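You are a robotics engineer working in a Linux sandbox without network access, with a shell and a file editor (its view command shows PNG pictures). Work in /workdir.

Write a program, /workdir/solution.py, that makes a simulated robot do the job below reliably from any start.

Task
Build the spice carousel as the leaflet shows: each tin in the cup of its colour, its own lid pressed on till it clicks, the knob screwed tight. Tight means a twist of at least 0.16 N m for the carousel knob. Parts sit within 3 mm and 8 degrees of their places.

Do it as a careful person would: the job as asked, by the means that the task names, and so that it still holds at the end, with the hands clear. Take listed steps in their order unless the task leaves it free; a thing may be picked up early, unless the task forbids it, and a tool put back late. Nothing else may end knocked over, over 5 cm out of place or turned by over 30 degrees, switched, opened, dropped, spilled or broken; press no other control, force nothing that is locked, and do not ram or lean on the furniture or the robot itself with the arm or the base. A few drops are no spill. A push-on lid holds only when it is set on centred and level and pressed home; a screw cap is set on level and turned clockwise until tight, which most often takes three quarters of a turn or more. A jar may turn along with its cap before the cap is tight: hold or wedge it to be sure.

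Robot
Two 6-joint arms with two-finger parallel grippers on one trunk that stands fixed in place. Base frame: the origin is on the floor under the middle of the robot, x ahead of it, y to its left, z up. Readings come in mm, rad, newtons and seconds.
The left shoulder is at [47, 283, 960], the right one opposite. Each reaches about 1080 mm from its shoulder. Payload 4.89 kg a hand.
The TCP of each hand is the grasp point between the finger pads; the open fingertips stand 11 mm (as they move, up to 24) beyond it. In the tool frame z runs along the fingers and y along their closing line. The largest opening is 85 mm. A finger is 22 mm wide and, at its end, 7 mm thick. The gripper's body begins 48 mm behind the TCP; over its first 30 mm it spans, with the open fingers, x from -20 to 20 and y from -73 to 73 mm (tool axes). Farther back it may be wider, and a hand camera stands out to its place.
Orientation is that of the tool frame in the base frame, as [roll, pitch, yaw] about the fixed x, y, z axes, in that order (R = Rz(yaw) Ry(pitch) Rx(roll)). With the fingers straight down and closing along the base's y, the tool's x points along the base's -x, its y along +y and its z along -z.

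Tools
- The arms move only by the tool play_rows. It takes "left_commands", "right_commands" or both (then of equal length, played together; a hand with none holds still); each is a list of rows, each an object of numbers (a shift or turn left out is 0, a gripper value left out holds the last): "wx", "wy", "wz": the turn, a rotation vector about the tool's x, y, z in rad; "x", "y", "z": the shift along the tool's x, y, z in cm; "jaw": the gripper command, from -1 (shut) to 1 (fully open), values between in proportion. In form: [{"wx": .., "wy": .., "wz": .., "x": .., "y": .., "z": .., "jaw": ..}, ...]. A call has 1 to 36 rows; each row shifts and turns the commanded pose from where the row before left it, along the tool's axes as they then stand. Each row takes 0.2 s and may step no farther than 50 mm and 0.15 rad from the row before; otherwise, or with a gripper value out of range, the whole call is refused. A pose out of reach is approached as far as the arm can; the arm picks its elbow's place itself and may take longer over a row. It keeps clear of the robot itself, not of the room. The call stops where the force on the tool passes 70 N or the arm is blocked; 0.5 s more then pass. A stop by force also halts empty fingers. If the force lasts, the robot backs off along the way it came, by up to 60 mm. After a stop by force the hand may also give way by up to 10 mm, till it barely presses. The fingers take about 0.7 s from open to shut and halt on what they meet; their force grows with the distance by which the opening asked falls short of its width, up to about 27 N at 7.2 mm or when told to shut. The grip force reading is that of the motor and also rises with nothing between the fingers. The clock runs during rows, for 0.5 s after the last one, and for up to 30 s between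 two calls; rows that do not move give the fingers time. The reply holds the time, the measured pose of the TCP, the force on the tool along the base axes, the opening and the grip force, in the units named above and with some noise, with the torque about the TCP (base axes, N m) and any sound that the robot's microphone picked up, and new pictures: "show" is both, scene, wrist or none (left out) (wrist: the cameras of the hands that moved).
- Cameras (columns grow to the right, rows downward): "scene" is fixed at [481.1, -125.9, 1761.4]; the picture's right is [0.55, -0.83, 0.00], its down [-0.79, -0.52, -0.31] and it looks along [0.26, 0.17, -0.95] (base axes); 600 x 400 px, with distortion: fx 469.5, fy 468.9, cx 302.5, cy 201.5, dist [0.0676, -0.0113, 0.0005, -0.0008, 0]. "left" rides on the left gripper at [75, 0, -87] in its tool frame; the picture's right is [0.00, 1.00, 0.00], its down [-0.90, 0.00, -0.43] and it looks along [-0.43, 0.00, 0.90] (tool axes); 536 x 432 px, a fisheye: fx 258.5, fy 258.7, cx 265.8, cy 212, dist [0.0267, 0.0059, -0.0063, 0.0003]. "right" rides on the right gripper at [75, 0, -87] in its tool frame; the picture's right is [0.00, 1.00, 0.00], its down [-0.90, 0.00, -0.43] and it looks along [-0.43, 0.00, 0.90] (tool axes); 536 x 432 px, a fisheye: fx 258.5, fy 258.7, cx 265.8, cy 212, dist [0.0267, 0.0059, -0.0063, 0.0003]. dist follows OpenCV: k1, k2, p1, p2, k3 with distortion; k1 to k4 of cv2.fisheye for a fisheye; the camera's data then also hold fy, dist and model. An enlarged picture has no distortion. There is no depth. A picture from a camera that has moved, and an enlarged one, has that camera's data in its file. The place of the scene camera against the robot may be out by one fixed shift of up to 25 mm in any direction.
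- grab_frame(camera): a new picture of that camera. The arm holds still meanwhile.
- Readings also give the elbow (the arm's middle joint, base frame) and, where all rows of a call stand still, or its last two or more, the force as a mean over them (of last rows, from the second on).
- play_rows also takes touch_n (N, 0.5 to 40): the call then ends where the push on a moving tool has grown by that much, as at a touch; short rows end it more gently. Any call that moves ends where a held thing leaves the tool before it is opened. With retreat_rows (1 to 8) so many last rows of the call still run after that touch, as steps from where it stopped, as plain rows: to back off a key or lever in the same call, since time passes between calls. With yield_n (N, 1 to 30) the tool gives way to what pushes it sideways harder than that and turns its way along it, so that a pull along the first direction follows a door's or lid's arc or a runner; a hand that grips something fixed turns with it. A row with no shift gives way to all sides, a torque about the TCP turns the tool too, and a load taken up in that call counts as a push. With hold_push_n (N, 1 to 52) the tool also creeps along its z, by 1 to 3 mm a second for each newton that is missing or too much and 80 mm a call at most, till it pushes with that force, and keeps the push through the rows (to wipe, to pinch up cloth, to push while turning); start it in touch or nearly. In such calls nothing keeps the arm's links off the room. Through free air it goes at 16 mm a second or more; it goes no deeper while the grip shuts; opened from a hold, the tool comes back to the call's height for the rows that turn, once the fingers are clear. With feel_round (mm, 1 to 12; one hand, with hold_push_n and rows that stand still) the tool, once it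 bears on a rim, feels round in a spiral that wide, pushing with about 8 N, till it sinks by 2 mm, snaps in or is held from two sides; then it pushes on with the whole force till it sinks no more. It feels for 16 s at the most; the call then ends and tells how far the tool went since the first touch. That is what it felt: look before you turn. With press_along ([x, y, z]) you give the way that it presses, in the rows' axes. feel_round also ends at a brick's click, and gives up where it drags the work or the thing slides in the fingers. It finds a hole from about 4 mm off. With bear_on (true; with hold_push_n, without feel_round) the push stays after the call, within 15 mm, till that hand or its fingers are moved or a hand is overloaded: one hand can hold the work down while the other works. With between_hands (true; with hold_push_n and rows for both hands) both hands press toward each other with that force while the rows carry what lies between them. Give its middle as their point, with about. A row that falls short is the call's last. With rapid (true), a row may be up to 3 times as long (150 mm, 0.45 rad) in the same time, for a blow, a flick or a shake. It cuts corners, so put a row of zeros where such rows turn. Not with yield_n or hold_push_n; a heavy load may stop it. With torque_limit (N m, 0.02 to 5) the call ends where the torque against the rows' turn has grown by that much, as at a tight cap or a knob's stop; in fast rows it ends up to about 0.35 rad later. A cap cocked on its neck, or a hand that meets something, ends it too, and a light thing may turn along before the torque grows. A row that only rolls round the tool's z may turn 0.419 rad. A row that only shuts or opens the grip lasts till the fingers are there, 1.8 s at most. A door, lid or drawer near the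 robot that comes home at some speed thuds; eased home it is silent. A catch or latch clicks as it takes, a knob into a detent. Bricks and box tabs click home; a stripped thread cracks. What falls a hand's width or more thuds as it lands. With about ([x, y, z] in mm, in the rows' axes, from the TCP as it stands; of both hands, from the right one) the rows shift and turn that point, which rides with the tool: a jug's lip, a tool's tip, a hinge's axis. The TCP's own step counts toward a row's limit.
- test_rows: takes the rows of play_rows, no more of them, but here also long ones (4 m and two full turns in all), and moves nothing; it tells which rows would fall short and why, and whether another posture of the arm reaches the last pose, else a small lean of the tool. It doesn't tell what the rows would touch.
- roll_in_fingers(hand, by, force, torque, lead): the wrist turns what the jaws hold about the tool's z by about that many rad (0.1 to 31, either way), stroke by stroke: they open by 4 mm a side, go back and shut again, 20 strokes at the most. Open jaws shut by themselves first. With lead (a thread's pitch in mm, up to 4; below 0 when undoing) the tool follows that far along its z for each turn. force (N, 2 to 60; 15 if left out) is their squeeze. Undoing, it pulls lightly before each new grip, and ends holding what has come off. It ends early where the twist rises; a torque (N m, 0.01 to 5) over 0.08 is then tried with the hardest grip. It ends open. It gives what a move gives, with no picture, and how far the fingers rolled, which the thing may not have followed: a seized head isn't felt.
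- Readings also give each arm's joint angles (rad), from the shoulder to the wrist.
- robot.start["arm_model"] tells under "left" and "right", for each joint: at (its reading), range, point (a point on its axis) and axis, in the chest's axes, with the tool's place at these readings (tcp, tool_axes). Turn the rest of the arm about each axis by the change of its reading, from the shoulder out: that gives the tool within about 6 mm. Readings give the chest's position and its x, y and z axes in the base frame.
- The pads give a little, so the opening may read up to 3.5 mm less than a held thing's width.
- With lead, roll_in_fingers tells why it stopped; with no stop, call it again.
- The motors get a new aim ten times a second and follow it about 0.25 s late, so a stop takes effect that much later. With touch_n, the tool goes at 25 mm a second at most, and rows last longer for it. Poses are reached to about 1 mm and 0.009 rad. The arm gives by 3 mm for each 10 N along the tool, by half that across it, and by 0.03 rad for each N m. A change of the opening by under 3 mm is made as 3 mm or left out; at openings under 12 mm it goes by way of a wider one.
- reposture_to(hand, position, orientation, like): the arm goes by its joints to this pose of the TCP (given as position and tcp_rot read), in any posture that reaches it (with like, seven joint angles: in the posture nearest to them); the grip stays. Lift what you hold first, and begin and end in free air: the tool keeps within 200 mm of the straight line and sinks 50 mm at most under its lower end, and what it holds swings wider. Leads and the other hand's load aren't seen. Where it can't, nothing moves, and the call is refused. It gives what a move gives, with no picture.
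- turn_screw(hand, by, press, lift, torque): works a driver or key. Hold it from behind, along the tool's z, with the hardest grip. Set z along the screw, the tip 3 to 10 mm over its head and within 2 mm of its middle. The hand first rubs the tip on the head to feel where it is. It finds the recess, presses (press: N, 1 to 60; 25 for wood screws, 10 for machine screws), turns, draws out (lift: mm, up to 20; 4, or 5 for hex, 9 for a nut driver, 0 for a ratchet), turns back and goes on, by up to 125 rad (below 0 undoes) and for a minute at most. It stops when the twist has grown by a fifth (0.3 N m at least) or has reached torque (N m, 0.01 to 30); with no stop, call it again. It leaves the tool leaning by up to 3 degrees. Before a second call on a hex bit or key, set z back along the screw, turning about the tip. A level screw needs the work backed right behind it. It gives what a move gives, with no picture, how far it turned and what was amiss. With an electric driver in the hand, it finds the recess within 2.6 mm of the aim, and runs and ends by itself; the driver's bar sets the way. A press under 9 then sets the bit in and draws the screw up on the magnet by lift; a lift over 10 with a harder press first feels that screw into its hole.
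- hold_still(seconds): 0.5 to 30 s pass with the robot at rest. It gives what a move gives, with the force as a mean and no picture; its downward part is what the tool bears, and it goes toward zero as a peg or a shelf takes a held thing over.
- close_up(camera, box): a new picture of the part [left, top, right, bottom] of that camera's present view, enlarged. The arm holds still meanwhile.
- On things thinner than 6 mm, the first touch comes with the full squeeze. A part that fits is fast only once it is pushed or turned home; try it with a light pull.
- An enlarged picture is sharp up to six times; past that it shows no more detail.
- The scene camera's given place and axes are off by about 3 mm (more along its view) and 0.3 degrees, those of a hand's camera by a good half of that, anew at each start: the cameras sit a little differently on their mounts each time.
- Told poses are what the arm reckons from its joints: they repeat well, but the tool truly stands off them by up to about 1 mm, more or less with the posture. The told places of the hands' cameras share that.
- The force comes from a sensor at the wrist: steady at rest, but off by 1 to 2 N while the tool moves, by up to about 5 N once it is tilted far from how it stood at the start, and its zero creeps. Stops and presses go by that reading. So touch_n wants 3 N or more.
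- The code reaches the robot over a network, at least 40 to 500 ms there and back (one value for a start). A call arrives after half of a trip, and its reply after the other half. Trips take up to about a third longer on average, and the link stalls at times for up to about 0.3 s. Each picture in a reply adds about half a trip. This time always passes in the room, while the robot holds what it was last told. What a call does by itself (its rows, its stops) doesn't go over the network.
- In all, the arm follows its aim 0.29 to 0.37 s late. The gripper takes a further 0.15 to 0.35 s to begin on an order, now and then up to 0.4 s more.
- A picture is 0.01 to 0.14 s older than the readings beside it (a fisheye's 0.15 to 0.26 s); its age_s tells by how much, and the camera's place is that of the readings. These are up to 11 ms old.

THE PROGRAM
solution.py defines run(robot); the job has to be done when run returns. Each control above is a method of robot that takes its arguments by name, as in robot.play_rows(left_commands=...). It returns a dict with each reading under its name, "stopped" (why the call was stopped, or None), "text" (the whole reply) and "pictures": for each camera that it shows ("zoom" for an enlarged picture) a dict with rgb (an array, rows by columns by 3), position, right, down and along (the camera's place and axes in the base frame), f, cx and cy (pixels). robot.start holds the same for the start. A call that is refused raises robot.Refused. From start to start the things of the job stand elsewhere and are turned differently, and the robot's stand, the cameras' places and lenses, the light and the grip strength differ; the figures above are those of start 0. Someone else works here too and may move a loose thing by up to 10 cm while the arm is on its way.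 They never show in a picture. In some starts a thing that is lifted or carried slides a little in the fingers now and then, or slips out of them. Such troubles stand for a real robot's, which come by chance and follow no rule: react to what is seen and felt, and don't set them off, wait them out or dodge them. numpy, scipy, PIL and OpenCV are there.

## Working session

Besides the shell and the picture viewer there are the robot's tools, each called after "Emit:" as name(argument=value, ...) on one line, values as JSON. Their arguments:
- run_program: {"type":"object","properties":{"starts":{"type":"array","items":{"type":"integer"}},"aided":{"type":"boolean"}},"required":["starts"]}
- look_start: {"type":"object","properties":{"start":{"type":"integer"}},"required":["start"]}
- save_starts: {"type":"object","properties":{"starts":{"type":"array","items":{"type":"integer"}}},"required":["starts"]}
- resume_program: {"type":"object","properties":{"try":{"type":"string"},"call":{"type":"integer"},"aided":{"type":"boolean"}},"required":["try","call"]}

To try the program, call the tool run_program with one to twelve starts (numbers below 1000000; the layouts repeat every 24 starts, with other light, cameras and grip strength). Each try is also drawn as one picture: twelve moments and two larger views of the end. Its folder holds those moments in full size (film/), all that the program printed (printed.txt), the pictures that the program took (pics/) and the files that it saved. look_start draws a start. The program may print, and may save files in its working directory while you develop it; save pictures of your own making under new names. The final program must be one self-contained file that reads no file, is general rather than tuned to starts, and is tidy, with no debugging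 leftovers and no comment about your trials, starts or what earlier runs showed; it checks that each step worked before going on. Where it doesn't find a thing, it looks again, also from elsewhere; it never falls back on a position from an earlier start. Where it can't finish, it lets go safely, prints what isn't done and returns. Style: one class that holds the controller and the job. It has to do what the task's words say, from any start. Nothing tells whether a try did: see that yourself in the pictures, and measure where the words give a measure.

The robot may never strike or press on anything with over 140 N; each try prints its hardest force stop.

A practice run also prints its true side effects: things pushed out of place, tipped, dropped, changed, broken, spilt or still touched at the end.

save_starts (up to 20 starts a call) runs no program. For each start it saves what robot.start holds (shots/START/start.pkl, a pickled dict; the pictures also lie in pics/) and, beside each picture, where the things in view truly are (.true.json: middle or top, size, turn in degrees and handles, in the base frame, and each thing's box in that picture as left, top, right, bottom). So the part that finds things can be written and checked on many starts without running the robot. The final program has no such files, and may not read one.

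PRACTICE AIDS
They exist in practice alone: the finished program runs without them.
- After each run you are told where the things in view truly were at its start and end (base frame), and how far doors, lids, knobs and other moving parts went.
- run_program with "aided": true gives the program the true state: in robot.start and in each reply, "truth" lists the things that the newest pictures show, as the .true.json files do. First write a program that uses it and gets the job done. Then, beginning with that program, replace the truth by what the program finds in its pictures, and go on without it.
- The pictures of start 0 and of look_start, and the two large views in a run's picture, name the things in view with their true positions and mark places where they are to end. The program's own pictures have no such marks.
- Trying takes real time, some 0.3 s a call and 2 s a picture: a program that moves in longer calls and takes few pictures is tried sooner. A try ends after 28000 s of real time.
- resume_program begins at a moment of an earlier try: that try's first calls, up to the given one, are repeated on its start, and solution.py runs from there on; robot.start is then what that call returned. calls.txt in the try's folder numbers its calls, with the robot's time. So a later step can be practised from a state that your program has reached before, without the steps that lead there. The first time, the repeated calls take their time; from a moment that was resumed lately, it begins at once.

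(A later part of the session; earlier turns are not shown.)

Emit:
run_program(starts=[12,13,14,15,16,17,18,19,20,21,22,23])

```text
start 12: the program ran to its end; ended at 807 s after 327 calls; force stops 0; side effects: none; picture: runs/032_start12/film.png
truly, at the start (base frame, mm): carousel foot middle [868.0, -84.0, 816.0], turned -91.0 degrees; thrust washer middle [670.0, -199.0, 744.0], turned 108.0 degrees; spacer tube middle [623.0, -238.0, 765.0], turned 77.0 degrees; herb deck middle [895.0, -290.0, 755.0], turned -76.0 degrees; thyme tin middle [741.0, 75.0, 764.0], turned -76.0 degrees; sage tin middle [711.0, -264.0, 766.0], turned -115.0 degrees; basil tin middle [660.0, -102.0, 766.0], turned -70.0 degrees; spice deck middle [880.0, 148.0, 755.0], turned -65.0 degrees; chili tin middle [798.0, 26.0, 764.0], turned 104.0 degrees; annatto tin middle [765.0, 246.0, 764.0], turned -140.0 degrees; mustard tin middle [742.0, -154.0, 766.0], turned 85.0 degrees; green tin lid middle [700.0, -3.0, 746.0], turned 1.0 degrees; red tin lid middle [683.0, 300.0, 746.0], turned -158.0 degrees; orange tin lid middle [701.0, 180.0, 746.0], turned -109.0 degrees; carousel knob middle [663.0, -378.0, 754.0], turned 1.0 degrees; thumb nut middle [700.0, 384.0, 751.0], turned -91.0 degrees
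truly, at the end (base frame, mm): carousel foot middle [804.0, -76.0, 816.0], turned -103.0 degrees; thrust washer middle [805.0, -76.0, 762.0], turned 146.0 degrees; spacer tube middle [804.0, -76.0, 822.0], turned 67.0 degrees; herb deck middle [805.0, -77.0, 782.0], turned -86.0 degrees; thyme tin middle [764.0, -79.0, 797.0], turned -86.0 degrees; sage tin middle [828.0, -112.0, 799.0], turned -125.0 degrees; basil tin middle [824.0, -39.0, 799.0], turned -80.0 degrees; spice deck middle [804.0, -76.0, 862.0], turned -85.0 degrees; chili tin middle [787.0, -114.0, 877.0], turned 95.0 degrees; annatto tin middle [847.0, -72.0, 877.0], turned -149.0 degrees; mustard tin middle [780.0, -42.0, 879.0], turned 56.0 degrees; green tin lid middle [764.0, -79.0, 819.0], turned -10.0 degrees; red tin lid middle [787.0, -114.0, 899.0], turned -167.0 degrees; orange tin lid middle [847.0, -72.0, 899.0], turned -119.0 degrees; carousel knob middle [804.0, -76.0, 910.0], turned -7.0 degrees; thumb nut middle [700.0, 384.0, 751.0], turned -91.0 degrees
The knob bears a twist of 0.29 N m.
The carousel is built.

start 13: the program ran to its end; ended at 870 s after 359 calls; force stops 0; side effects: none; picture: runs/032_start13/film.png
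truly, at the start (base frame, mm): carousel foot middle [839.0, -76.0, 816.0], turned -98.0 degrees; thrust washer middle [781.0, -268.0, 744.0], turned 38.0 degrees; spacer tube middle [735.0, -207.0, 765.0], turned -52.0 degrees; herb deck middle [907.0, -319.0, 755.0], turned -52.0 degrees; thyme tin middle [708.0, 128.0, 764.0], turned -68.0 degrees; sage tin middle [657.0, -90.0, 766.0], turned -8.0 degrees; basil tin middle [665.0, -235.0, 766.0], turned -1.0 degrees; spice deck middle [898.0, 138.0, 755.0], turned -68.0 degrees; chili tin middle [749.0, 53.0, 764.0], turned -56.0 degrees; annatto tin middle [771.0, 203.0, 764.0], turned 15.0 degrees; mustard tin middle [773.0, -366.0, 766.0], turned -8.0 degrees; green tin lid middle [687.0, 13.0, 746.0], turned 40.0 degrees; red tin lid middle [638.0, 177.0, 746.0], turned -83.0 degrees; orange tin lid middle [684.0, 274.0, 746.0], turned 125.0 degrees; carousel knob middle [663.0, -370.0, 754.0], turned -17.0 degrees; thumb nut middle [700.0, 384.0, 751.0], turned -91.0 degrees
truly, at the end (base frame, mm): carousel foot middle [773.0, -64.0, 816.0], turned -111.0 degrees; thrust washer middle [773.0, -64.0, 762.0], turned 55.0 degrees; spacer tube middle [773.0, -64.0, 822.0], turned -66.0 degrees; herb deck middle [774.0, -63.0, 782.0], turned -55.0 degrees; thyme tin middle [740.0, -88.0, 797.0], turned -80.0 degrees; sage tin middle [812.0, -81.0, 799.0], turned -20.0 degrees; basil tin middle [770.0, -22.0, 799.0], turned -24.0 degrees; spice deck middle [772.0, -64.0, 862.0], turned -54.0 degrees; chili tin middle [776.0, -106.0, 877.0], turned -69.0 degrees; annatto tin middle [806.0, -40.0, 877.0], turned 2.0 degrees; mustard tin middle [733.0, -46.0, 879.0], turned -20.0 degrees; green tin lid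 middle [740.0, -88.0, 819.0], turned 48.0 degrees; red tin lid middle [776.0, -106.0, 899.0], turned -96.0 degrees; orange tin lid middle [806.0, -40.0, 899.0], turned 112.0 degrees; carousel knob middle [773.0, -64.0, 910.0], turned -26.0 degrees; thumb nut middle [700.0, 384.0, 751.0], turned -91.0 degrees
Mishap at the step with the purple tin: the purple tin is not where it was seen.
The knob bears a twist of 0.28 N m.
The carousel is built.

start 14: the program ran to its end; ended at 1532 s after 652 calls; force stops 0; side effects: none; picture: runs/032_start14/film.png
truly, at the start (base frame, mm): carousel foot middle [903.0, 93.0, 816.0], turned -91.0 degrees; thrust washer middle [698.0, -93.0, 744.0], turned 27.0 degrees; spacer tube middle [746.0, 68.0, 765.0], turned -48.0 degrees; herb deck middle [937.0, -138.0, 755.0], turned -143.0 degrees; thyme tin middle [767.0, 445.0, 764.0], turned 127.0 degrees; sage tin middle [698.0, -207.0, 766.0], turned -122.0 degrees; basil tin middle [784.0, 27.0, 766.0], turned 129.0 degrees; spice deck middle [936.0, 308.0, 755.0], turned -74.0 degrees; chili tin middle [749.0, 162.0, 764.0], turned -66.0 degrees; annatto tin middle [748.0, 339.0, 764.0], turned 42.0 degrees; mustard tin middle [753.0, -124.0, 766.0], turned -135.0 degrees; green tin lid middle [810.0, 221.0, 746.0], turned 47.0 degrees; red tin lid middle [697.0, 233.0, 746.0], turned -142.0 degrees; orange tin lid middle [656.0, 304.0, 746.0], turned -49.0 degrees; carousel knob middle [843.0, -58.0, 754.0], turned 70.0 degrees; thumb nut middle [736.0, 560.0, 751.0], turned -91.0 degrees
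truly, at the end (base frame, mm): carousel foot middle [762.0, -16.0, 816.0], turned -91.0 degrees; thrust washer middle [762.0, -16.0, 762.0], turned 27.0 degrees; spacer tube middle [762.0, -16.0, 822.0], turned -47.0 degrees; herb deck middle [762.0, -16.0, 782.0], turned -112.0 degrees; thyme tin middle [723.0, -1.0, 797.0], turned 129.0 degrees; sage tin middle [769.0, -59.0, 799.0], turned -131.0 degrees; basil tin middle [796.0, 9.0, 799.0], turned -180.0 degrees; spice deck middle [761.0, -16.0, 862.0], turned -110.0 degrees; chili tin middle [729.0, -43.0, 877.0], turned -64.0 degrees; annatto tin middle [801.0, -30.0, 877.0], turned 43.0 degrees; mustard tin middle [754.0, 25.0, 879.0], turned -133.0 degrees; green tin lid middle [723.0, -1.0, 819.0], turned 47.0 degrees; red tin lid middle [729.0, -43.0, 899.0], turned -140.0 degrees; orange tin lid middle [801.0, -30.0, 899.0], turned -49.0 degrees; carousel knob middle [843.0, -58.0, 754.0], turned 70.0 degrees; thumb nut middle [736.0, 560.0, 751.0], turned -91.0 degrees
Mishap at the step with the knob: there is no way to take the knob.
Mishap at the step with the knob: there is no way to take the knob.
Mishap at the step with the knob: there is no way to take the knob.
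Mishap at the step with the knob: there is no way to take the knob.
Mishap at the step with the knob: there is no way to take the knob.
Not fitted: knob.

start 15: the program ran to its end; ended at 846 s after 361 calls; force stops 0; side effects: none; picture: runs/032_start15/film.png
truly, at the start (base frame, mm): carousel foot middle [857.0, 113.0, 816.0], turned -110.0 degrees; thrust washer middle [661.0, 97.0, 744.0], turned -154.0 degrees; spacer tube middle [636.0, -51.0, 765.0], turned -66.0 degrees; herb deck middle [895.0, -77.0, 755.0], turned -76.0 degrees; thyme tin middle [802.0, 255.0, 764.0], turned 111.0 degrees; sage tin middle [677.0, -109.0, 766.0], turned 43.0 degrees; basil tin middle [715.0, 35.0, 766.0], turned 130.0 degrees; spice deck middle [846.0, 386.0, 755.0], turned -40.0 degrees; chili tin middle [722.0, 284.0, 764.0], turned -64.0 degrees; annatto tin middle [729.0, 491.0, 764.0], turned -15.0 degrees; mustard tin middle [734.0, -41.0, 766.0], turned 141.0 degrees; green tin lid middle [658.0, 230.0, 746.0], turned 166.0 degrees; red tin lid middle [730.0, 161.0, 746.0], turned 9.0 degrees; orange tin lid middle [668.0, 403.0, 746.0], turned -83.0 degrees; carousel knob middle [720.0, -168.0, 754.0], turned -77.0 degrees; thumb nut middle [700.0, 596.0, 751.0], turned -91.0 degrees
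truly, at the end (base frame, mm): carousel foot middle [810.0, 61.0, 816.0], turned -124.0 degrees; thrust washer middle [810.0, 62.0, 762.0], turned -169.0 degrees; spacer tube middle [810.0, 61.0, 822.0], turned -79.0 degrees; herb deck middle [811.0, 61.0, 782.0], turned -68.0 degrees; thyme tin middle [773.0, 46.0, 797.0], turned 97.0 degrees; sage tin middle [844.0, 36.0, 799.0], turned 36.0 degrees; basil tin middle [816.0, 103.0, 799.0], turned 108.0 degrees; spice deck middle [809.0, 61.0, 862.0], turned -70.0 degrees; chili tin middle [802.0, 19.0, 877.0], turned -80.0 degrees; annatto tin middle [849.0, 75.0, 877.0], turned -28.0 degrees; mustard tin middle [777.0, 88.0, 879.0], turned 129.0 degrees; green tin lid middle [773.0, 46.0, 819.0], turned 153.0 degrees; red tin lid middle [802.0, 19.0, 899.0], turned -4.0 degrees; orange tin lid middle [849.0, 75.0, 899.0], turned -96.0 degrees; carousel knob middle [810.0, 61.0, 910.0], turned -151.0 degrees; thumb nut middle [700.0, 596.0, 751.0], turned -91.0 degrees
Mishap at the step with the washer: the washer slipped out of the fingers.
The knob bears a twist of 0.28 N m.
The carousel is built.

start 16: the program ran to its end; ended at 1003 s after 420 calls; force stops 0; side effects: none; picture: runs/032_start16/film.png
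truly, at the start (base frame, mm): carousel foot middle [868.0, -84.0, 816.0], turned -91.0 degrees; thrust washer middle [661.0, -53.0, 744.0], turned 87.0 degrees; spacer tube middle [734.0, 61.0, 765.0], turned 110.0 degrees; herb deck middle [895.0, -290.0, 755.0], turned -76.0 degrees; thyme tin middle [811.0, 48.0, 764.0], turned 166.0 degrees; sage tin middle [650.0, -232.0, 766.0], turned 1.0 degrees; basil tin middle [771.0, -186.0, 766.0], turned -63.0 degrees; spice deck middle [906.0, 147.0, 755.0], turned -56.0 degrees; chili tin middle [739.0, -33.0, 764.0], turned -106.0 degrees; annatto tin middle [755.0, 235.0, 764.0], turned 43.0 degrees; mustard tin middle [705.0, -352.0, 766.0], turned 62.0 degrees; green tin lid middle [720.0, -126.0, 746.0], turned 162.0 degrees; red tin lid middle [658.0, 209.0, 746.0], turned 77.0 degrees; orange tin lid middle [671.0, 88.0, 746.0], turned -102.0 degrees; carousel knob middle [780.0, -381.0, 754.0], turned 37.0 degrees; thumb nut middle [700.0, 384.0, 751.0], turned -91.0 degrees
truly, at the end (base frame, mm): carousel foot middle [828.0, -76.0, 816.0], turned -101.0 degrees; thrust washer middle [828.0, -76.0, 762.0], turned 76.0 degrees; spacer tube middle [827.0, -76.0, 822.0], turned -74.0 degrees; herb deck middle [828.0, -77.0, 782.0], turned -82.0 degrees; thyme tin middle [787.0, -82.0, 797.0], turned 156.0 degrees; sage tin middle [854.0, -109.0, 799.0], turned -7.0 degrees; basil tin middle [843.0, -37.0, 799.0], turned -73.0 degrees; spice deck middle [827.0, -77.0, 862.0], turned -82.0 degrees; chili tin middle [810.0, -116.0, 877.0], turned -86.0 degrees; annatto tin middle [868.0, -71.0, 877.0], turned 32.0 degrees; mustard tin middle [801.0, -44.0, 879.0], turned 52.0 degrees; green tin lid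 middle [787.0, -82.0, 819.0], turned 152.0 degrees; red tin lid middle [810.0, -116.0, 899.0], turned 66.0 degrees; orange tin lid middle [868.0, -71.0, 899.0], turned -112.0 degrees; carousel knob middle [828.0, -76.0, 910.0], turned -46.0 degrees; thumb nut middle [700.0, 384.0, 751.0], turned -91.0 degrees
Mishap at the step with the spacer: the spacer slipped out of the fingers.
The knob bears a twist of 0.28 N m.
The carousel is built.

start 17: the program ran to its end; ended at 939 s after 404 calls; force stops 0; side effects: none; picture: runs/032_start17/film.png
truly, at the start (base frame, mm): carousel foot middle [868.0, 128.0, 816.0], turned -91.0 degrees; thrust washer middle [630.0, 15.0, 744.0], turned 67.0 degrees; spacer tube middle [805.0, -32.0, 765.0], turned 170.0 degrees; herb deck middle [907.0, -114.0, 755.0], turned 129.0 degrees; thyme tin middle [740.0, 298.0, 764.0], turned -24.0 degrees; sage tin middle [718.0, 211.0, 766.0], turned 63.0 degrees; basil tin middle [696.0, 87.0, 766.0], turned -77.0 degrees; spice deck middle [895.0, 354.0, 755.0], turned -73.0 degrees; chili tin middle [767.0, 17.0, 764.0], turned -127.0 degrees; annatto tin middle [760.0, 457.0, 764.0], turned -43.0 degrees; mustard tin middle [723.0, -65.0, 766.0], turned -73.0 degrees; green tin lid middle [636.0, 263.0, 746.0], turned 67.0 degrees; red tin lid middle [725.0, 530.0, 746.0], turned 124.0 degrees; orange tin lid middle [707.0, 370.0, 746.0], turned -139.0 degrees; carousel knob middle [628.0, 154.0, 754.0], turned -37.0 degrees; thumb nut middle [700.0, 596.0, 751.0], turned -91.0 degrees
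truly, at the end (base frame, mm): carousel foot middle [792.0, 123.0, 816.0], turned -104.0 degrees; thrust washer middle [792.0, 123.0, 762.0], turned 47.0 degrees; spacer tube middle [791.0, 123.0, 822.0], turned 156.0 degrees; herb deck middle [792.0, 122.0, 782.0], turned 165.0 degrees; thyme tin middle [803.0, 163.0, 797.0], turned -39.0 degrees; sage tin middle [751.0, 112.0, 799.0], turned 49.0 degrees; basil tin middle [822.0, 93.0, 799.0], turned -34.0 degrees; spice deck middle [792.0, 124.0, 862.0], turned 168.0 degrees; chili tin middle [762.0, 152.0, 877.0], turned -137.0 degrees; annatto tin middle [784.0, 83.0, 877.0], turned -104.0 degrees; mustard tin middle [833.0, 137.0, 879.0], turned -84.0 degrees; green tin lid middle [803.0, 163.0, 819.0], turned 53.0 degrees; red tin lid middle [762.0, 152.0, 899.0], turned 113.0 degrees; orange tin lid middle [784.0, 84.0, 899.0], turned -152.0 degrees; carousel knob middle [792.0, 123.0, 910.0], turned 20.0 degrees; thumb nut middle [700.0, 596.0, 751.0], turned -91.0 degrees
Mishap at the step with the purple tin: the purple tin slipped out of the fingers.
Mishap at the step with the spice deck: the spice deck is not where it was seen.
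The knob bears a twist of 0.28 N m.
The carousel is built.

start 18: the program ran to its end; ended at 753 s after 327 calls; force stops 0; side effects: none; picture: runs/032_start18/film.png
truly, at the start (base frame, mm): carousel foot middle [868.0, -13.0, 816.0], turned -91.0 degrees; thrust washer middle [655.0, -258.0, 744.0], turned -55.0 degrees; spacer tube middle [815.0, -105.0, 765.0], turned -51.0 degrees; herb deck middle [895.0, -219.0, 755.0], turned -76.0 degrees; thyme tin middle [775.0, 124.0, 764.0], turned -120.0 degrees; sage tin middle [750.0, -282.0, 766.0], turned -92.0 degrees; basil tin middle [763.0, -136.0, 766.0], turned -126.0 degrees; spice deck middle [901.0, 213.0, 755.0], turned -70.0 degrees; chili tin middle [734.0, 46.0, 764.0], turned -61.0 degrees; annatto tin middle [757.0, 348.0, 764.0], turned -70.0 degrees; mustard tin middle [662.0, -28.0, 766.0], turned 28.0 degrees; green tin lid middle [623.0, 70.0, 746.0], turned -79.0 degrees; red tin lid middle [685.0, 277.0, 746.0], turned -77.0 degrees; orange tin lid middle [719.0, 184.0, 746.0], turned -35.0 degrees; carousel knob middle [682.0, -112.0, 754.0], turned 76.0 degrees; thumb nut middle [700.0, 454.0, 751.0], turned -91.0 degrees
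truly, at the end (base frame, mm): carousel foot middle [810.0, -16.0, 816.0], turned -112.0 degrees; thrust washer middle [810.0, -16.0, 762.0], turned -76.0 degrees; spacer tube middle [809.0, -16.0, 822.0], turned -73.0 degrees; herb deck middle [810.0, -16.0, 782.0], turned -85.0 degrees; thyme tin middle [769.0, -20.0, 797.0], turned -139.0 degrees; sage tin middle [834.0, -50.0, 799.0], turned -112.0 degrees; basil tin middle [828.0, 22.0, 799.0], turned -146.0 degrees; spice deck middle [809.0, -15.0, 862.0], turned -86.0 degrees; chili tin middle [790.0, -53.0, 877.0], turned -84.0 degrees; annatto tin middle [851.0, -13.0, 877.0], turned -92.0 degrees; mustard tin middle [786.0, 19.0, 879.0], turned 7.0 degrees; green tin lid middle [769.0, -20.0, 819.0], turned -89.0 degrees; red tin lid middle [790.0, -53.0, 899.0], turned -98.0 degrees; orange tin lid middle [851.0, -13.0, 899.0], turned -57.0 degrees; carousel knob middle [810.0, -16.0, 910.0], turned 88.0 degrees; thumb nut middle [700.0, 454.0, 751.0], turned -91.0 degrees
The knob bears a twist of 0.27 N m.
The carousel is built.

start 19: the program ran to its end; ended at 934 s after 404 calls; force stops 0; side effects: none; picture: runs/032_start19/film.png
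truly, at the start (base frame, mm): carousel foot middle [838.0, 127.0, 816.0], turned -95.0 degrees; thrust washer middle [604.0, -108.0, 744.0], turned -134.0 degrees; spacer tube middle [635.0, -67.0, 765.0], turned 169.0 degrees; herb deck middle [865.0, -164.0, 755.0], turned -90.0 degrees; thyme tin middle [767.0, -17.0, 764.0], turned -163.0 degrees; sage tin middle [652.0, -156.0, 766.0], turned 80.0 degrees; basil tin middle [677.0, -1.0, 766.0], turned 67.0 degrees; spice deck middle [893.0, 344.0, 755.0], turned -136.0 degrees; chili tin middle [672.0, 417.0, 764.0], turned -100.0 degrees; annatto tin middle [628.0, 92.0, 764.0], turned 133.0 degrees; mustard tin middle [722.0, -94.0, 766.0], turned -92.0 degrees; green tin lid middle [714.0, 236.0, 746.0], turned 168.0 degrees; red tin lid middle [785.0, 419.0, 746.0], turned -25.0 degrees; orange tin lid middle [651.0, 304.0, 746.0], turned -77.0 degrees; carousel knob middle [721.0, -220.0, 754.0], turned 123.0 degrees; thumb nut middle [665.0, 561.0, 751.0], turned -91.0 degrees
truly, at the end (base frame, mm): carousel foot middle [738.0, 98.0, 816.0], turned -99.0 degrees; thrust washer middle [738.0, 99.0, 762.0], turned -117.0 degrees; spacer tube middle [738.0, 98.0, 822.0], turned 165.0 degrees; herb deck middle [739.0, 99.0, 782.0], turned -53.0 degrees; thyme tin middle [706.0, 73.0, 797.0], turned -165.0 degrees; sage tin middle [777.0, 83.0, 799.0], turned 45.0 degrees; basil tin middle [734.0, 141.0, 799.0], turned 65.0 degrees; spice deck middle [737.0, 98.0, 862.0], turned -53.0 degrees; chili tin middle [742.0, 57.0, 877.0], turned -105.0 degrees; annatto tin middle [771.0, 123.0, 877.0], turned 170.0 degrees; mustard tin middle [699.0, 115.0, 879.0], turned -95.0 degrees; green tin lid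 middle [706.0, 73.0, 819.0], turned -165.0 degrees; red tin lid middle [742.0, 57.0, 899.0], turned -29.0 degrees; orange tin lid middle [771.0, 123.0, 899.0], turned -81.0 degrees; carousel knob middle [738.0, 98.0, 910.0], turned 69.0 degrees; thumb nut middle [665.0, 561.0, 751.0], turned -91.0 degrees
Mishap at the step with the teal tin: the teal tin is not where it was seen.
Mishap at the step with the knob: the knob is not where it was seen.
The knob bears a twist of 0.30 N m.
The carousel is built.

start 20: the program ran to its end; ended at 950 s after 416 calls; force stops 0; side effects: none; picture: runs/032_start20/film.png
truly, at the start (base frame, mm): carousel foot middle [868.0, -13.0, 816.0], turned -91.0 degrees; thrust washer middle [665.0, -165.0, 744.0], turned 63.0 degrees; spacer tube middle [782.0, -94.0, 765.0], turned 145.0 degrees; herb deck middle [895.0, -219.0, 755.0], turned -76.0 degrees; thyme tin middle [820.0, 111.0, 764.0], turned -121.0 degrees; sage tin middle [729.0, -275.0, 766.0], turned -79.0 degrees; basil tin middle [705.0, 19.0, 766.0], turned -143.0 degrees; spice deck middle [914.0, 204.0, 755.0], turned -49.0 degrees; chili tin middle [648.0, -75.0, 764.0], turned 165.0 degrees; annatto tin middle [813.0, 316.0, 764.0], turned 126.0 degrees; mustard tin middle [745.0, -194.0, 766.0], turned -73.0 degrees; green tin lid middle [735.0, 86.0, 746.0], turned -45.0 degrees; red tin lid middle [666.0, 313.0, 746.0], turned -134.0 degrees; orange tin lid middle [684.0, 139.0, 746.0], turned -85.0 degrees; carousel knob middle [640.0, -257.0, 754.0], turned 51.0 degrees; thumb nut middle [700.0, 454.0, 751.0], turned -91.0 degrees
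truly, at the end (base frame, mm): carousel foot middle [803.0, -4.0, 816.0], turned -102.0 degrees; thrust washer middle [803.0, -5.0, 762.0], turned 69.0 degrees; spacer tube middle [803.0, -4.0, 822.0], turned 131.0 degrees; herb deck middle [804.0, -4.0, 782.0], turned -87.0 degrees; thyme tin middle [763.0, -6.0, 797.0], turned -101.0 degrees; sage tin middle [827.0, -40.0, 799.0], turned -101.0 degrees; basil tin middle [824.0, 34.0, 799.0], turned -155.0 degrees; spice deck middle [802.0, -4.0, 862.0], turned -87.0 degrees; chili tin middle [783.0, -41.0, 877.0], turned 152.0 degrees; annatto tin middle [844.0, -2.0, 877.0], turned 113.0 degrees; mustard tin middle [780.0, 30.0, 879.0], turned -86.0 degrees; green tin lid middle [763.0, -6.0, 819.0], turned -57.0 degrees; red tin lid middle [783.0, -41.0, 899.0], turned -149.0 degrees; orange tin lid middle [844.0, -2.0, 899.0], turned -98.0 degrees; carousel knob middle [803.0, -4.0, 910.0], turned 22.0 degrees; thumb nut middle [700.0, 454.0, 751.0], turned -91.0 degrees
Mishap at the step with the herb deck: the herb deck is not where it was seen.
Mishap at the step with the green tin: the green tin slipped out of the fingers.
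The knob bears a twist of 0.28 N m.
The carousel is built.

start 21: the program ran to its end; ended at 1045 s after 438 calls; force stops 0; side effects: none; picture: runs/032_start21/film.png
truly, at the start (base frame, mm): carousel foot middle [832.0, 22.0, 816.0], turned -91.0 degrees; thrust washer middle [688.0, -50.0, 744.0], turned -30.0 degrees; spacer tube middle [607.0, -90.0, 765.0], turned -158.0 degrees; herb deck middle [859.0, -183.0, 755.0], turned -76.0 degrees; thyme tin middle [716.0, 293.0, 764.0], turned 48.0 degrees; sage tin middle [703.0, -230.0, 766.0], turned -102.0 degrees; basil tin middle [583.0, 78.0, 766.0], turned 42.0 degrees; spice deck middle [866.0, 227.0, 755.0], turned -76.0 degrees; chili tin middle [728.0, 98.0, 764.0], turned -53.0 degrees; annatto tin middle [643.0, 346.0, 764.0], turned -150.0 degrees; mustard tin middle [746.0, -105.0, 766.0], turned -93.0 degrees; green tin lid middle [646.0, 168.0, 746.0], turned -18.0 degrees; red tin lid middle [602.0, 233.0, 746.0], turned -15.0 degrees; orange tin lid middle [786.0, 366.0, 746.0], turned 91.0 degrees; carousel knob middle [632.0, -146.0, 754.0], turned 42.0 degrees; thumb nut middle [665.0, 490.0, 751.0], turned -91.0 degrees
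truly, at the end (base frame, mm): carousel foot middle [786.0, 2.0, 816.0], turned -93.0 degrees; thrust washer middle [785.0, 2.0, 762.0], turned -47.0 degrees; spacer tube middle [786.0, 2.0, 822.0], turned -174.0 degrees; herb deck middle [787.0, 2.0, 782.0], turned -39.0 degrees; thyme tin middle [760.0, -30.0, 797.0], turned 51.0 degrees; sage tin middle [828.0, -4.0, 799.0], turned -117.0 degrees; basil tin middle [772.0, 42.0, 799.0], turned 29.0 degrees; spice deck middle [785.0, 2.0, 862.0], turned -39.0 degrees; chili tin middle [800.0, -37.0, 877.0], turned -69.0 degrees; annatto tin middle [812.0, 34.0, 877.0], turned -176.0 degrees; mustard tin middle [744.0, 8.0, 879.0], turned -109.0 degrees; green tin lid middle [760.0, -30.0, 819.0], turned -54.0 degrees; red tin lid middle [800.0, -37.0, 899.0], turned -30.0 degrees; orange tin lid middle [812.0, 34.0, 899.0], turned 76.0 degrees; carousel knob middle [786.0, 2.0, 910.0], turned -23.0 degrees; thumb nut middle [665.0, 490.0, 751.0], turned -91.0 degrees
Mishap at the step with the green tin: the green tin slipped out of the fingers.
The knob bears a twist of 0.28 N m.
The carousel is built.

start 22: the program ran to its end; ended at 899 s after 362 calls; force stops 0; side effects: none; picture: runs/032_start22/film.png
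truly, at the start (base frame, mm): carousel foot middle [925.0, -29.0, 816.0], turned -60.0 degrees; thrust washer middle [721.0, -130.0, 744.0], turned 157.0 degrees; spacer tube middle [759.0, -66.0, 765.0], turned 17.0 degrees; herb deck middle [930.0, -254.0, 755.0], turned -76.0 degrees; thyme tin middle [691.0, -4.0, 764.0], turned 171.0 degrees; sage tin middle [673.0, -247.0, 766.0], turned 152.0 degrees; basil tin middle [818.0, -149.0, 766.0], turned 106.0 degrees; spice deck middle [917.0, 205.0, 755.0], turned -56.0 degrees; chili tin middle [743.0, 102.0, 764.0], turned 155.0 degrees; annatto tin middle [709.0, 326.0, 764.0], turned 134.0 degrees; mustard tin middle [776.0, -284.0, 766.0], turned -111.0 degrees; green tin lid middle [737.0, 209.0, 746.0], turned 172.0 degrees; red tin lid middle [791.0, 274.0, 746.0], turned -47.0 degrees; orange tin lid middle [686.0, 144.0, 746.0], turned -131.0 degrees; carousel knob middle [713.0, -341.0, 754.0], turned -89.0 degrees; thumb nut middle [736.0, 419.0, 751.0], turned -91.0 degrees
truly, at the end (base frame, mm): carousel foot middle [799.0, 20.0, 816.0], turned -64.0 degrees; thrust washer middle [798.0, 19.0, 762.0], turned 153.0 degrees; spacer tube middle [799.0, 19.0, 822.0], turned 14.0 degrees; herb deck middle [800.0, 19.0, 782.0], turned -68.0 degrees; thyme tin middle [761.0, 3.0, 797.0], turned 169.0 degrees; sage tin middle [833.0, -6.0, 799.0], turned 150.0 degrees; basil tin middle [805.0, 60.0, 799.0], turned 104.0 degrees; spice deck middle [798.0, 19.0, 862.0], turned -67.0 degrees; chili tin middle [793.0, -23.0, 877.0], turned 151.0 degrees; annatto tin middle [836.0, 36.0, 877.0], turned 126.0 degrees; mustard tin middle [765.0, 44.0, 879.0], turned -114.0 degrees; green tin lid middle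 [761.0, 3.0, 819.0], turned 169.0 degrees; red tin lid middle [793.0, -23.0, 899.0], turned -51.0 degrees; orange tin lid middle [836.0, 36.0, 899.0], turned -133.0 degrees; carousel knob middle [799.0, 20.0, 910.0], turned -130.0 degrees; thumb nut middle [736.0, 419.0, 751.0], turned -91.0 degrees
Mishap at the step with the orange tin: the orange tin is not where it was seen.
The knob bears a twist of 0.29 N m.
The carousel is built.

start 23: the program ran to its end; ended at 777 s after 340 calls; force stops 0; side effects: none; picture: runs/032_start23/film.png
truly, at the start (base frame, mm): carousel foot middle [897.0, 96.0, 816.0], turned -95.0 degrees; thrust washer middle [717.0, 146.0, 744.0], turned 108.0 degrees; spacer tube middle [826.0, 203.0, 765.0], turned 128.0 degrees; herb deck middle [930.0, -113.0, 755.0], turned -76.0 degrees; thyme tin middle [682.0, 6.0, 764.0], turned 84.0 degrees; sage tin middle [817.0, -196.0, 766.0], turned -131.0 degrees; basil tin middle [797.0, -8.0, 766.0], turned -75.0 degrees; spice deck middle [920.0, 322.0, 755.0], turned -73.0 degrees; chili tin middle [751.0, 214.0, 764.0], turned -91.0 degrees; annatto tin middle [743.0, 346.0, 764.0], turned -22.0 degrees; mustard tin middle [753.0, -108.0, 766.0], turned -102.0 degrees; green tin lid middle [755.0, 55.0, 746.0], turned 56.0 degrees; red tin lid middle [816.0, 422.0, 746.0], turned -50.0 degrees; orange tin lid middle [697.0, 292.0, 746.0], turned 131.0 degrees; carousel knob middle [674.0, -147.0, 754.0], turned 7.0 degrees; thumb nut middle [736.0, 560.0, 751.0], turned -91.0 degrees
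truly, at the end (base frame, mm): carousel foot middle [798.0, 92.0, 816.0], turned -101.0 degrees; thrust washer middle [797.0, 92.0, 762.0], turned 103.0 degrees; spacer tube middle [798.0, 92.0, 822.0], turned 122.0 degrees; herb deck middle [798.0, 92.0, 782.0], turned -60.0 degrees; thyme tin middle [763.0, 70.0, 797.0], turned 81.0 degrees; sage tin middle [835.0, 71.0, 799.0], turned 14.0 degrees; basil tin middle [799.0, 134.0, 799.0], turned -78.0 degrees; spice deck middle [797.0, 92.0, 862.0], turned -60.0 degrees; chili tin middle [797.0, 51.0, 877.0], turned -107.0 degrees; annatto tin middle [834.0, 113.0, 877.0], turned -27.0 degrees; mustard tin middle [762.0, 113.0, 879.0], turned -107.0 degrees; green tin lid middle [763.0, 70.0, 819.0], turned 52.0 degrees; red tin lid middle [797.0, 51.0, 899.0], turned -55.0 degrees; orange tin lid middle [834.0, 113.0, 899.0], turned 126.0 degrees; carousel knob middle [798.0, 92.0, 910.0], turned -42.0 degrees; thumb nut middle [736.0, 560.0, 751.0], turned -91.0 degrees
The knob bears a twist of 0.31 N m.
The carousel is built.
```

```bash
cd /workdir; md5sum solution.py /tmp/final_v3.py; cat runs/032_start14/printed.txt; sed -n '/def building_site/,/^$/p' src/d_plan.py; sed -n '/def place_foot/,/def bring/p' src/f_job.py
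```

```text
b94a1ede5cb8b4102613537a7b647a97  solution.py
b94a1ede5cb8b4102613537a7b647a97  /tmp/final_v3.py
Mishap at the step with the knob: there is no way to take the knob.
Mishap at the step with the knob: there is no way to take the knob.
Mishap at the step with the knob: there is no way to take the knob.
Mishap at the step with the knob: there is no way to take the knob.
Mishap at the step with the knob: there is no way to take the knob.
Not fitted: knob.
    def building_site(self):
        """Where the foot should stand for the arms to reach the whole carousel, and the parts in the way there."""
        foot = self.parts["foot"]
        points, near, far = self.ground_for(self.size(foot)[0])
        costs = np.maximum(near - 832, 0) ** 2 / 60 + np.maximum(far - 840, 0) ** 2 / 300
        costs += np.linalg.norm(points - foot.pos[:2], axis=1) / 60
        costs[(near > 872) | (self.aside(points[:, None], self.clutter).min(1) < 100)] = np.inf
        rooms = {part.name: self.aside(points[:, None], self.columns([part], False)).min(1)
                 for part in self.others(foot)}
        for name, room in rooms.items():
            costs += np.where(room < 76, 150 if name in DECKS else 20, np.maximum(95 - room, 0) ** 2 / 100)
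        best = costs.argmin()
        return np.r_[points[best], self.table], [self.parts[name] for name, room in rooms.items() if room[best] < 76]
    def place_foot(self, foot):
        """Stands the foot within the reach of both arms."""
        site, in_the_way = self.building_site()
        for part in in_the_way:
            self.set_aside(part, None, [(*site[:2], 85, self.table, 0)], self.standing(part))
        if np.linalg.norm(site - foot.pos) > 10 or not self.on_table(foot):
            self.set_down(self.take(foot, lambda: self.plan(foot, site, 40)))
        foot.seated = True

    def stand_up(self, part, onward):
        """Stands a part on the table. Where one turn of the hand won't do, it is first laid down more handily."""
        def standing_up(laid):
            plan = self.plan(laid, np.r_[self.middle(laid)[:2], self.table], 40)
            plan.cost = min(plan.cost, 40)
            return plan
        for _ in range(2):
            cost = 0 if self.standing(part) else self.plan_aside(part).cost
            if cost <= 16 or cost <= self.plan_aside(part, standing_up, upright=False).cost:
                break
            self.set_aside(part, standing_up, upright=False)
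        self.set_aside(part, onward)

    def bring(self, part, tilts=TILTS):
```

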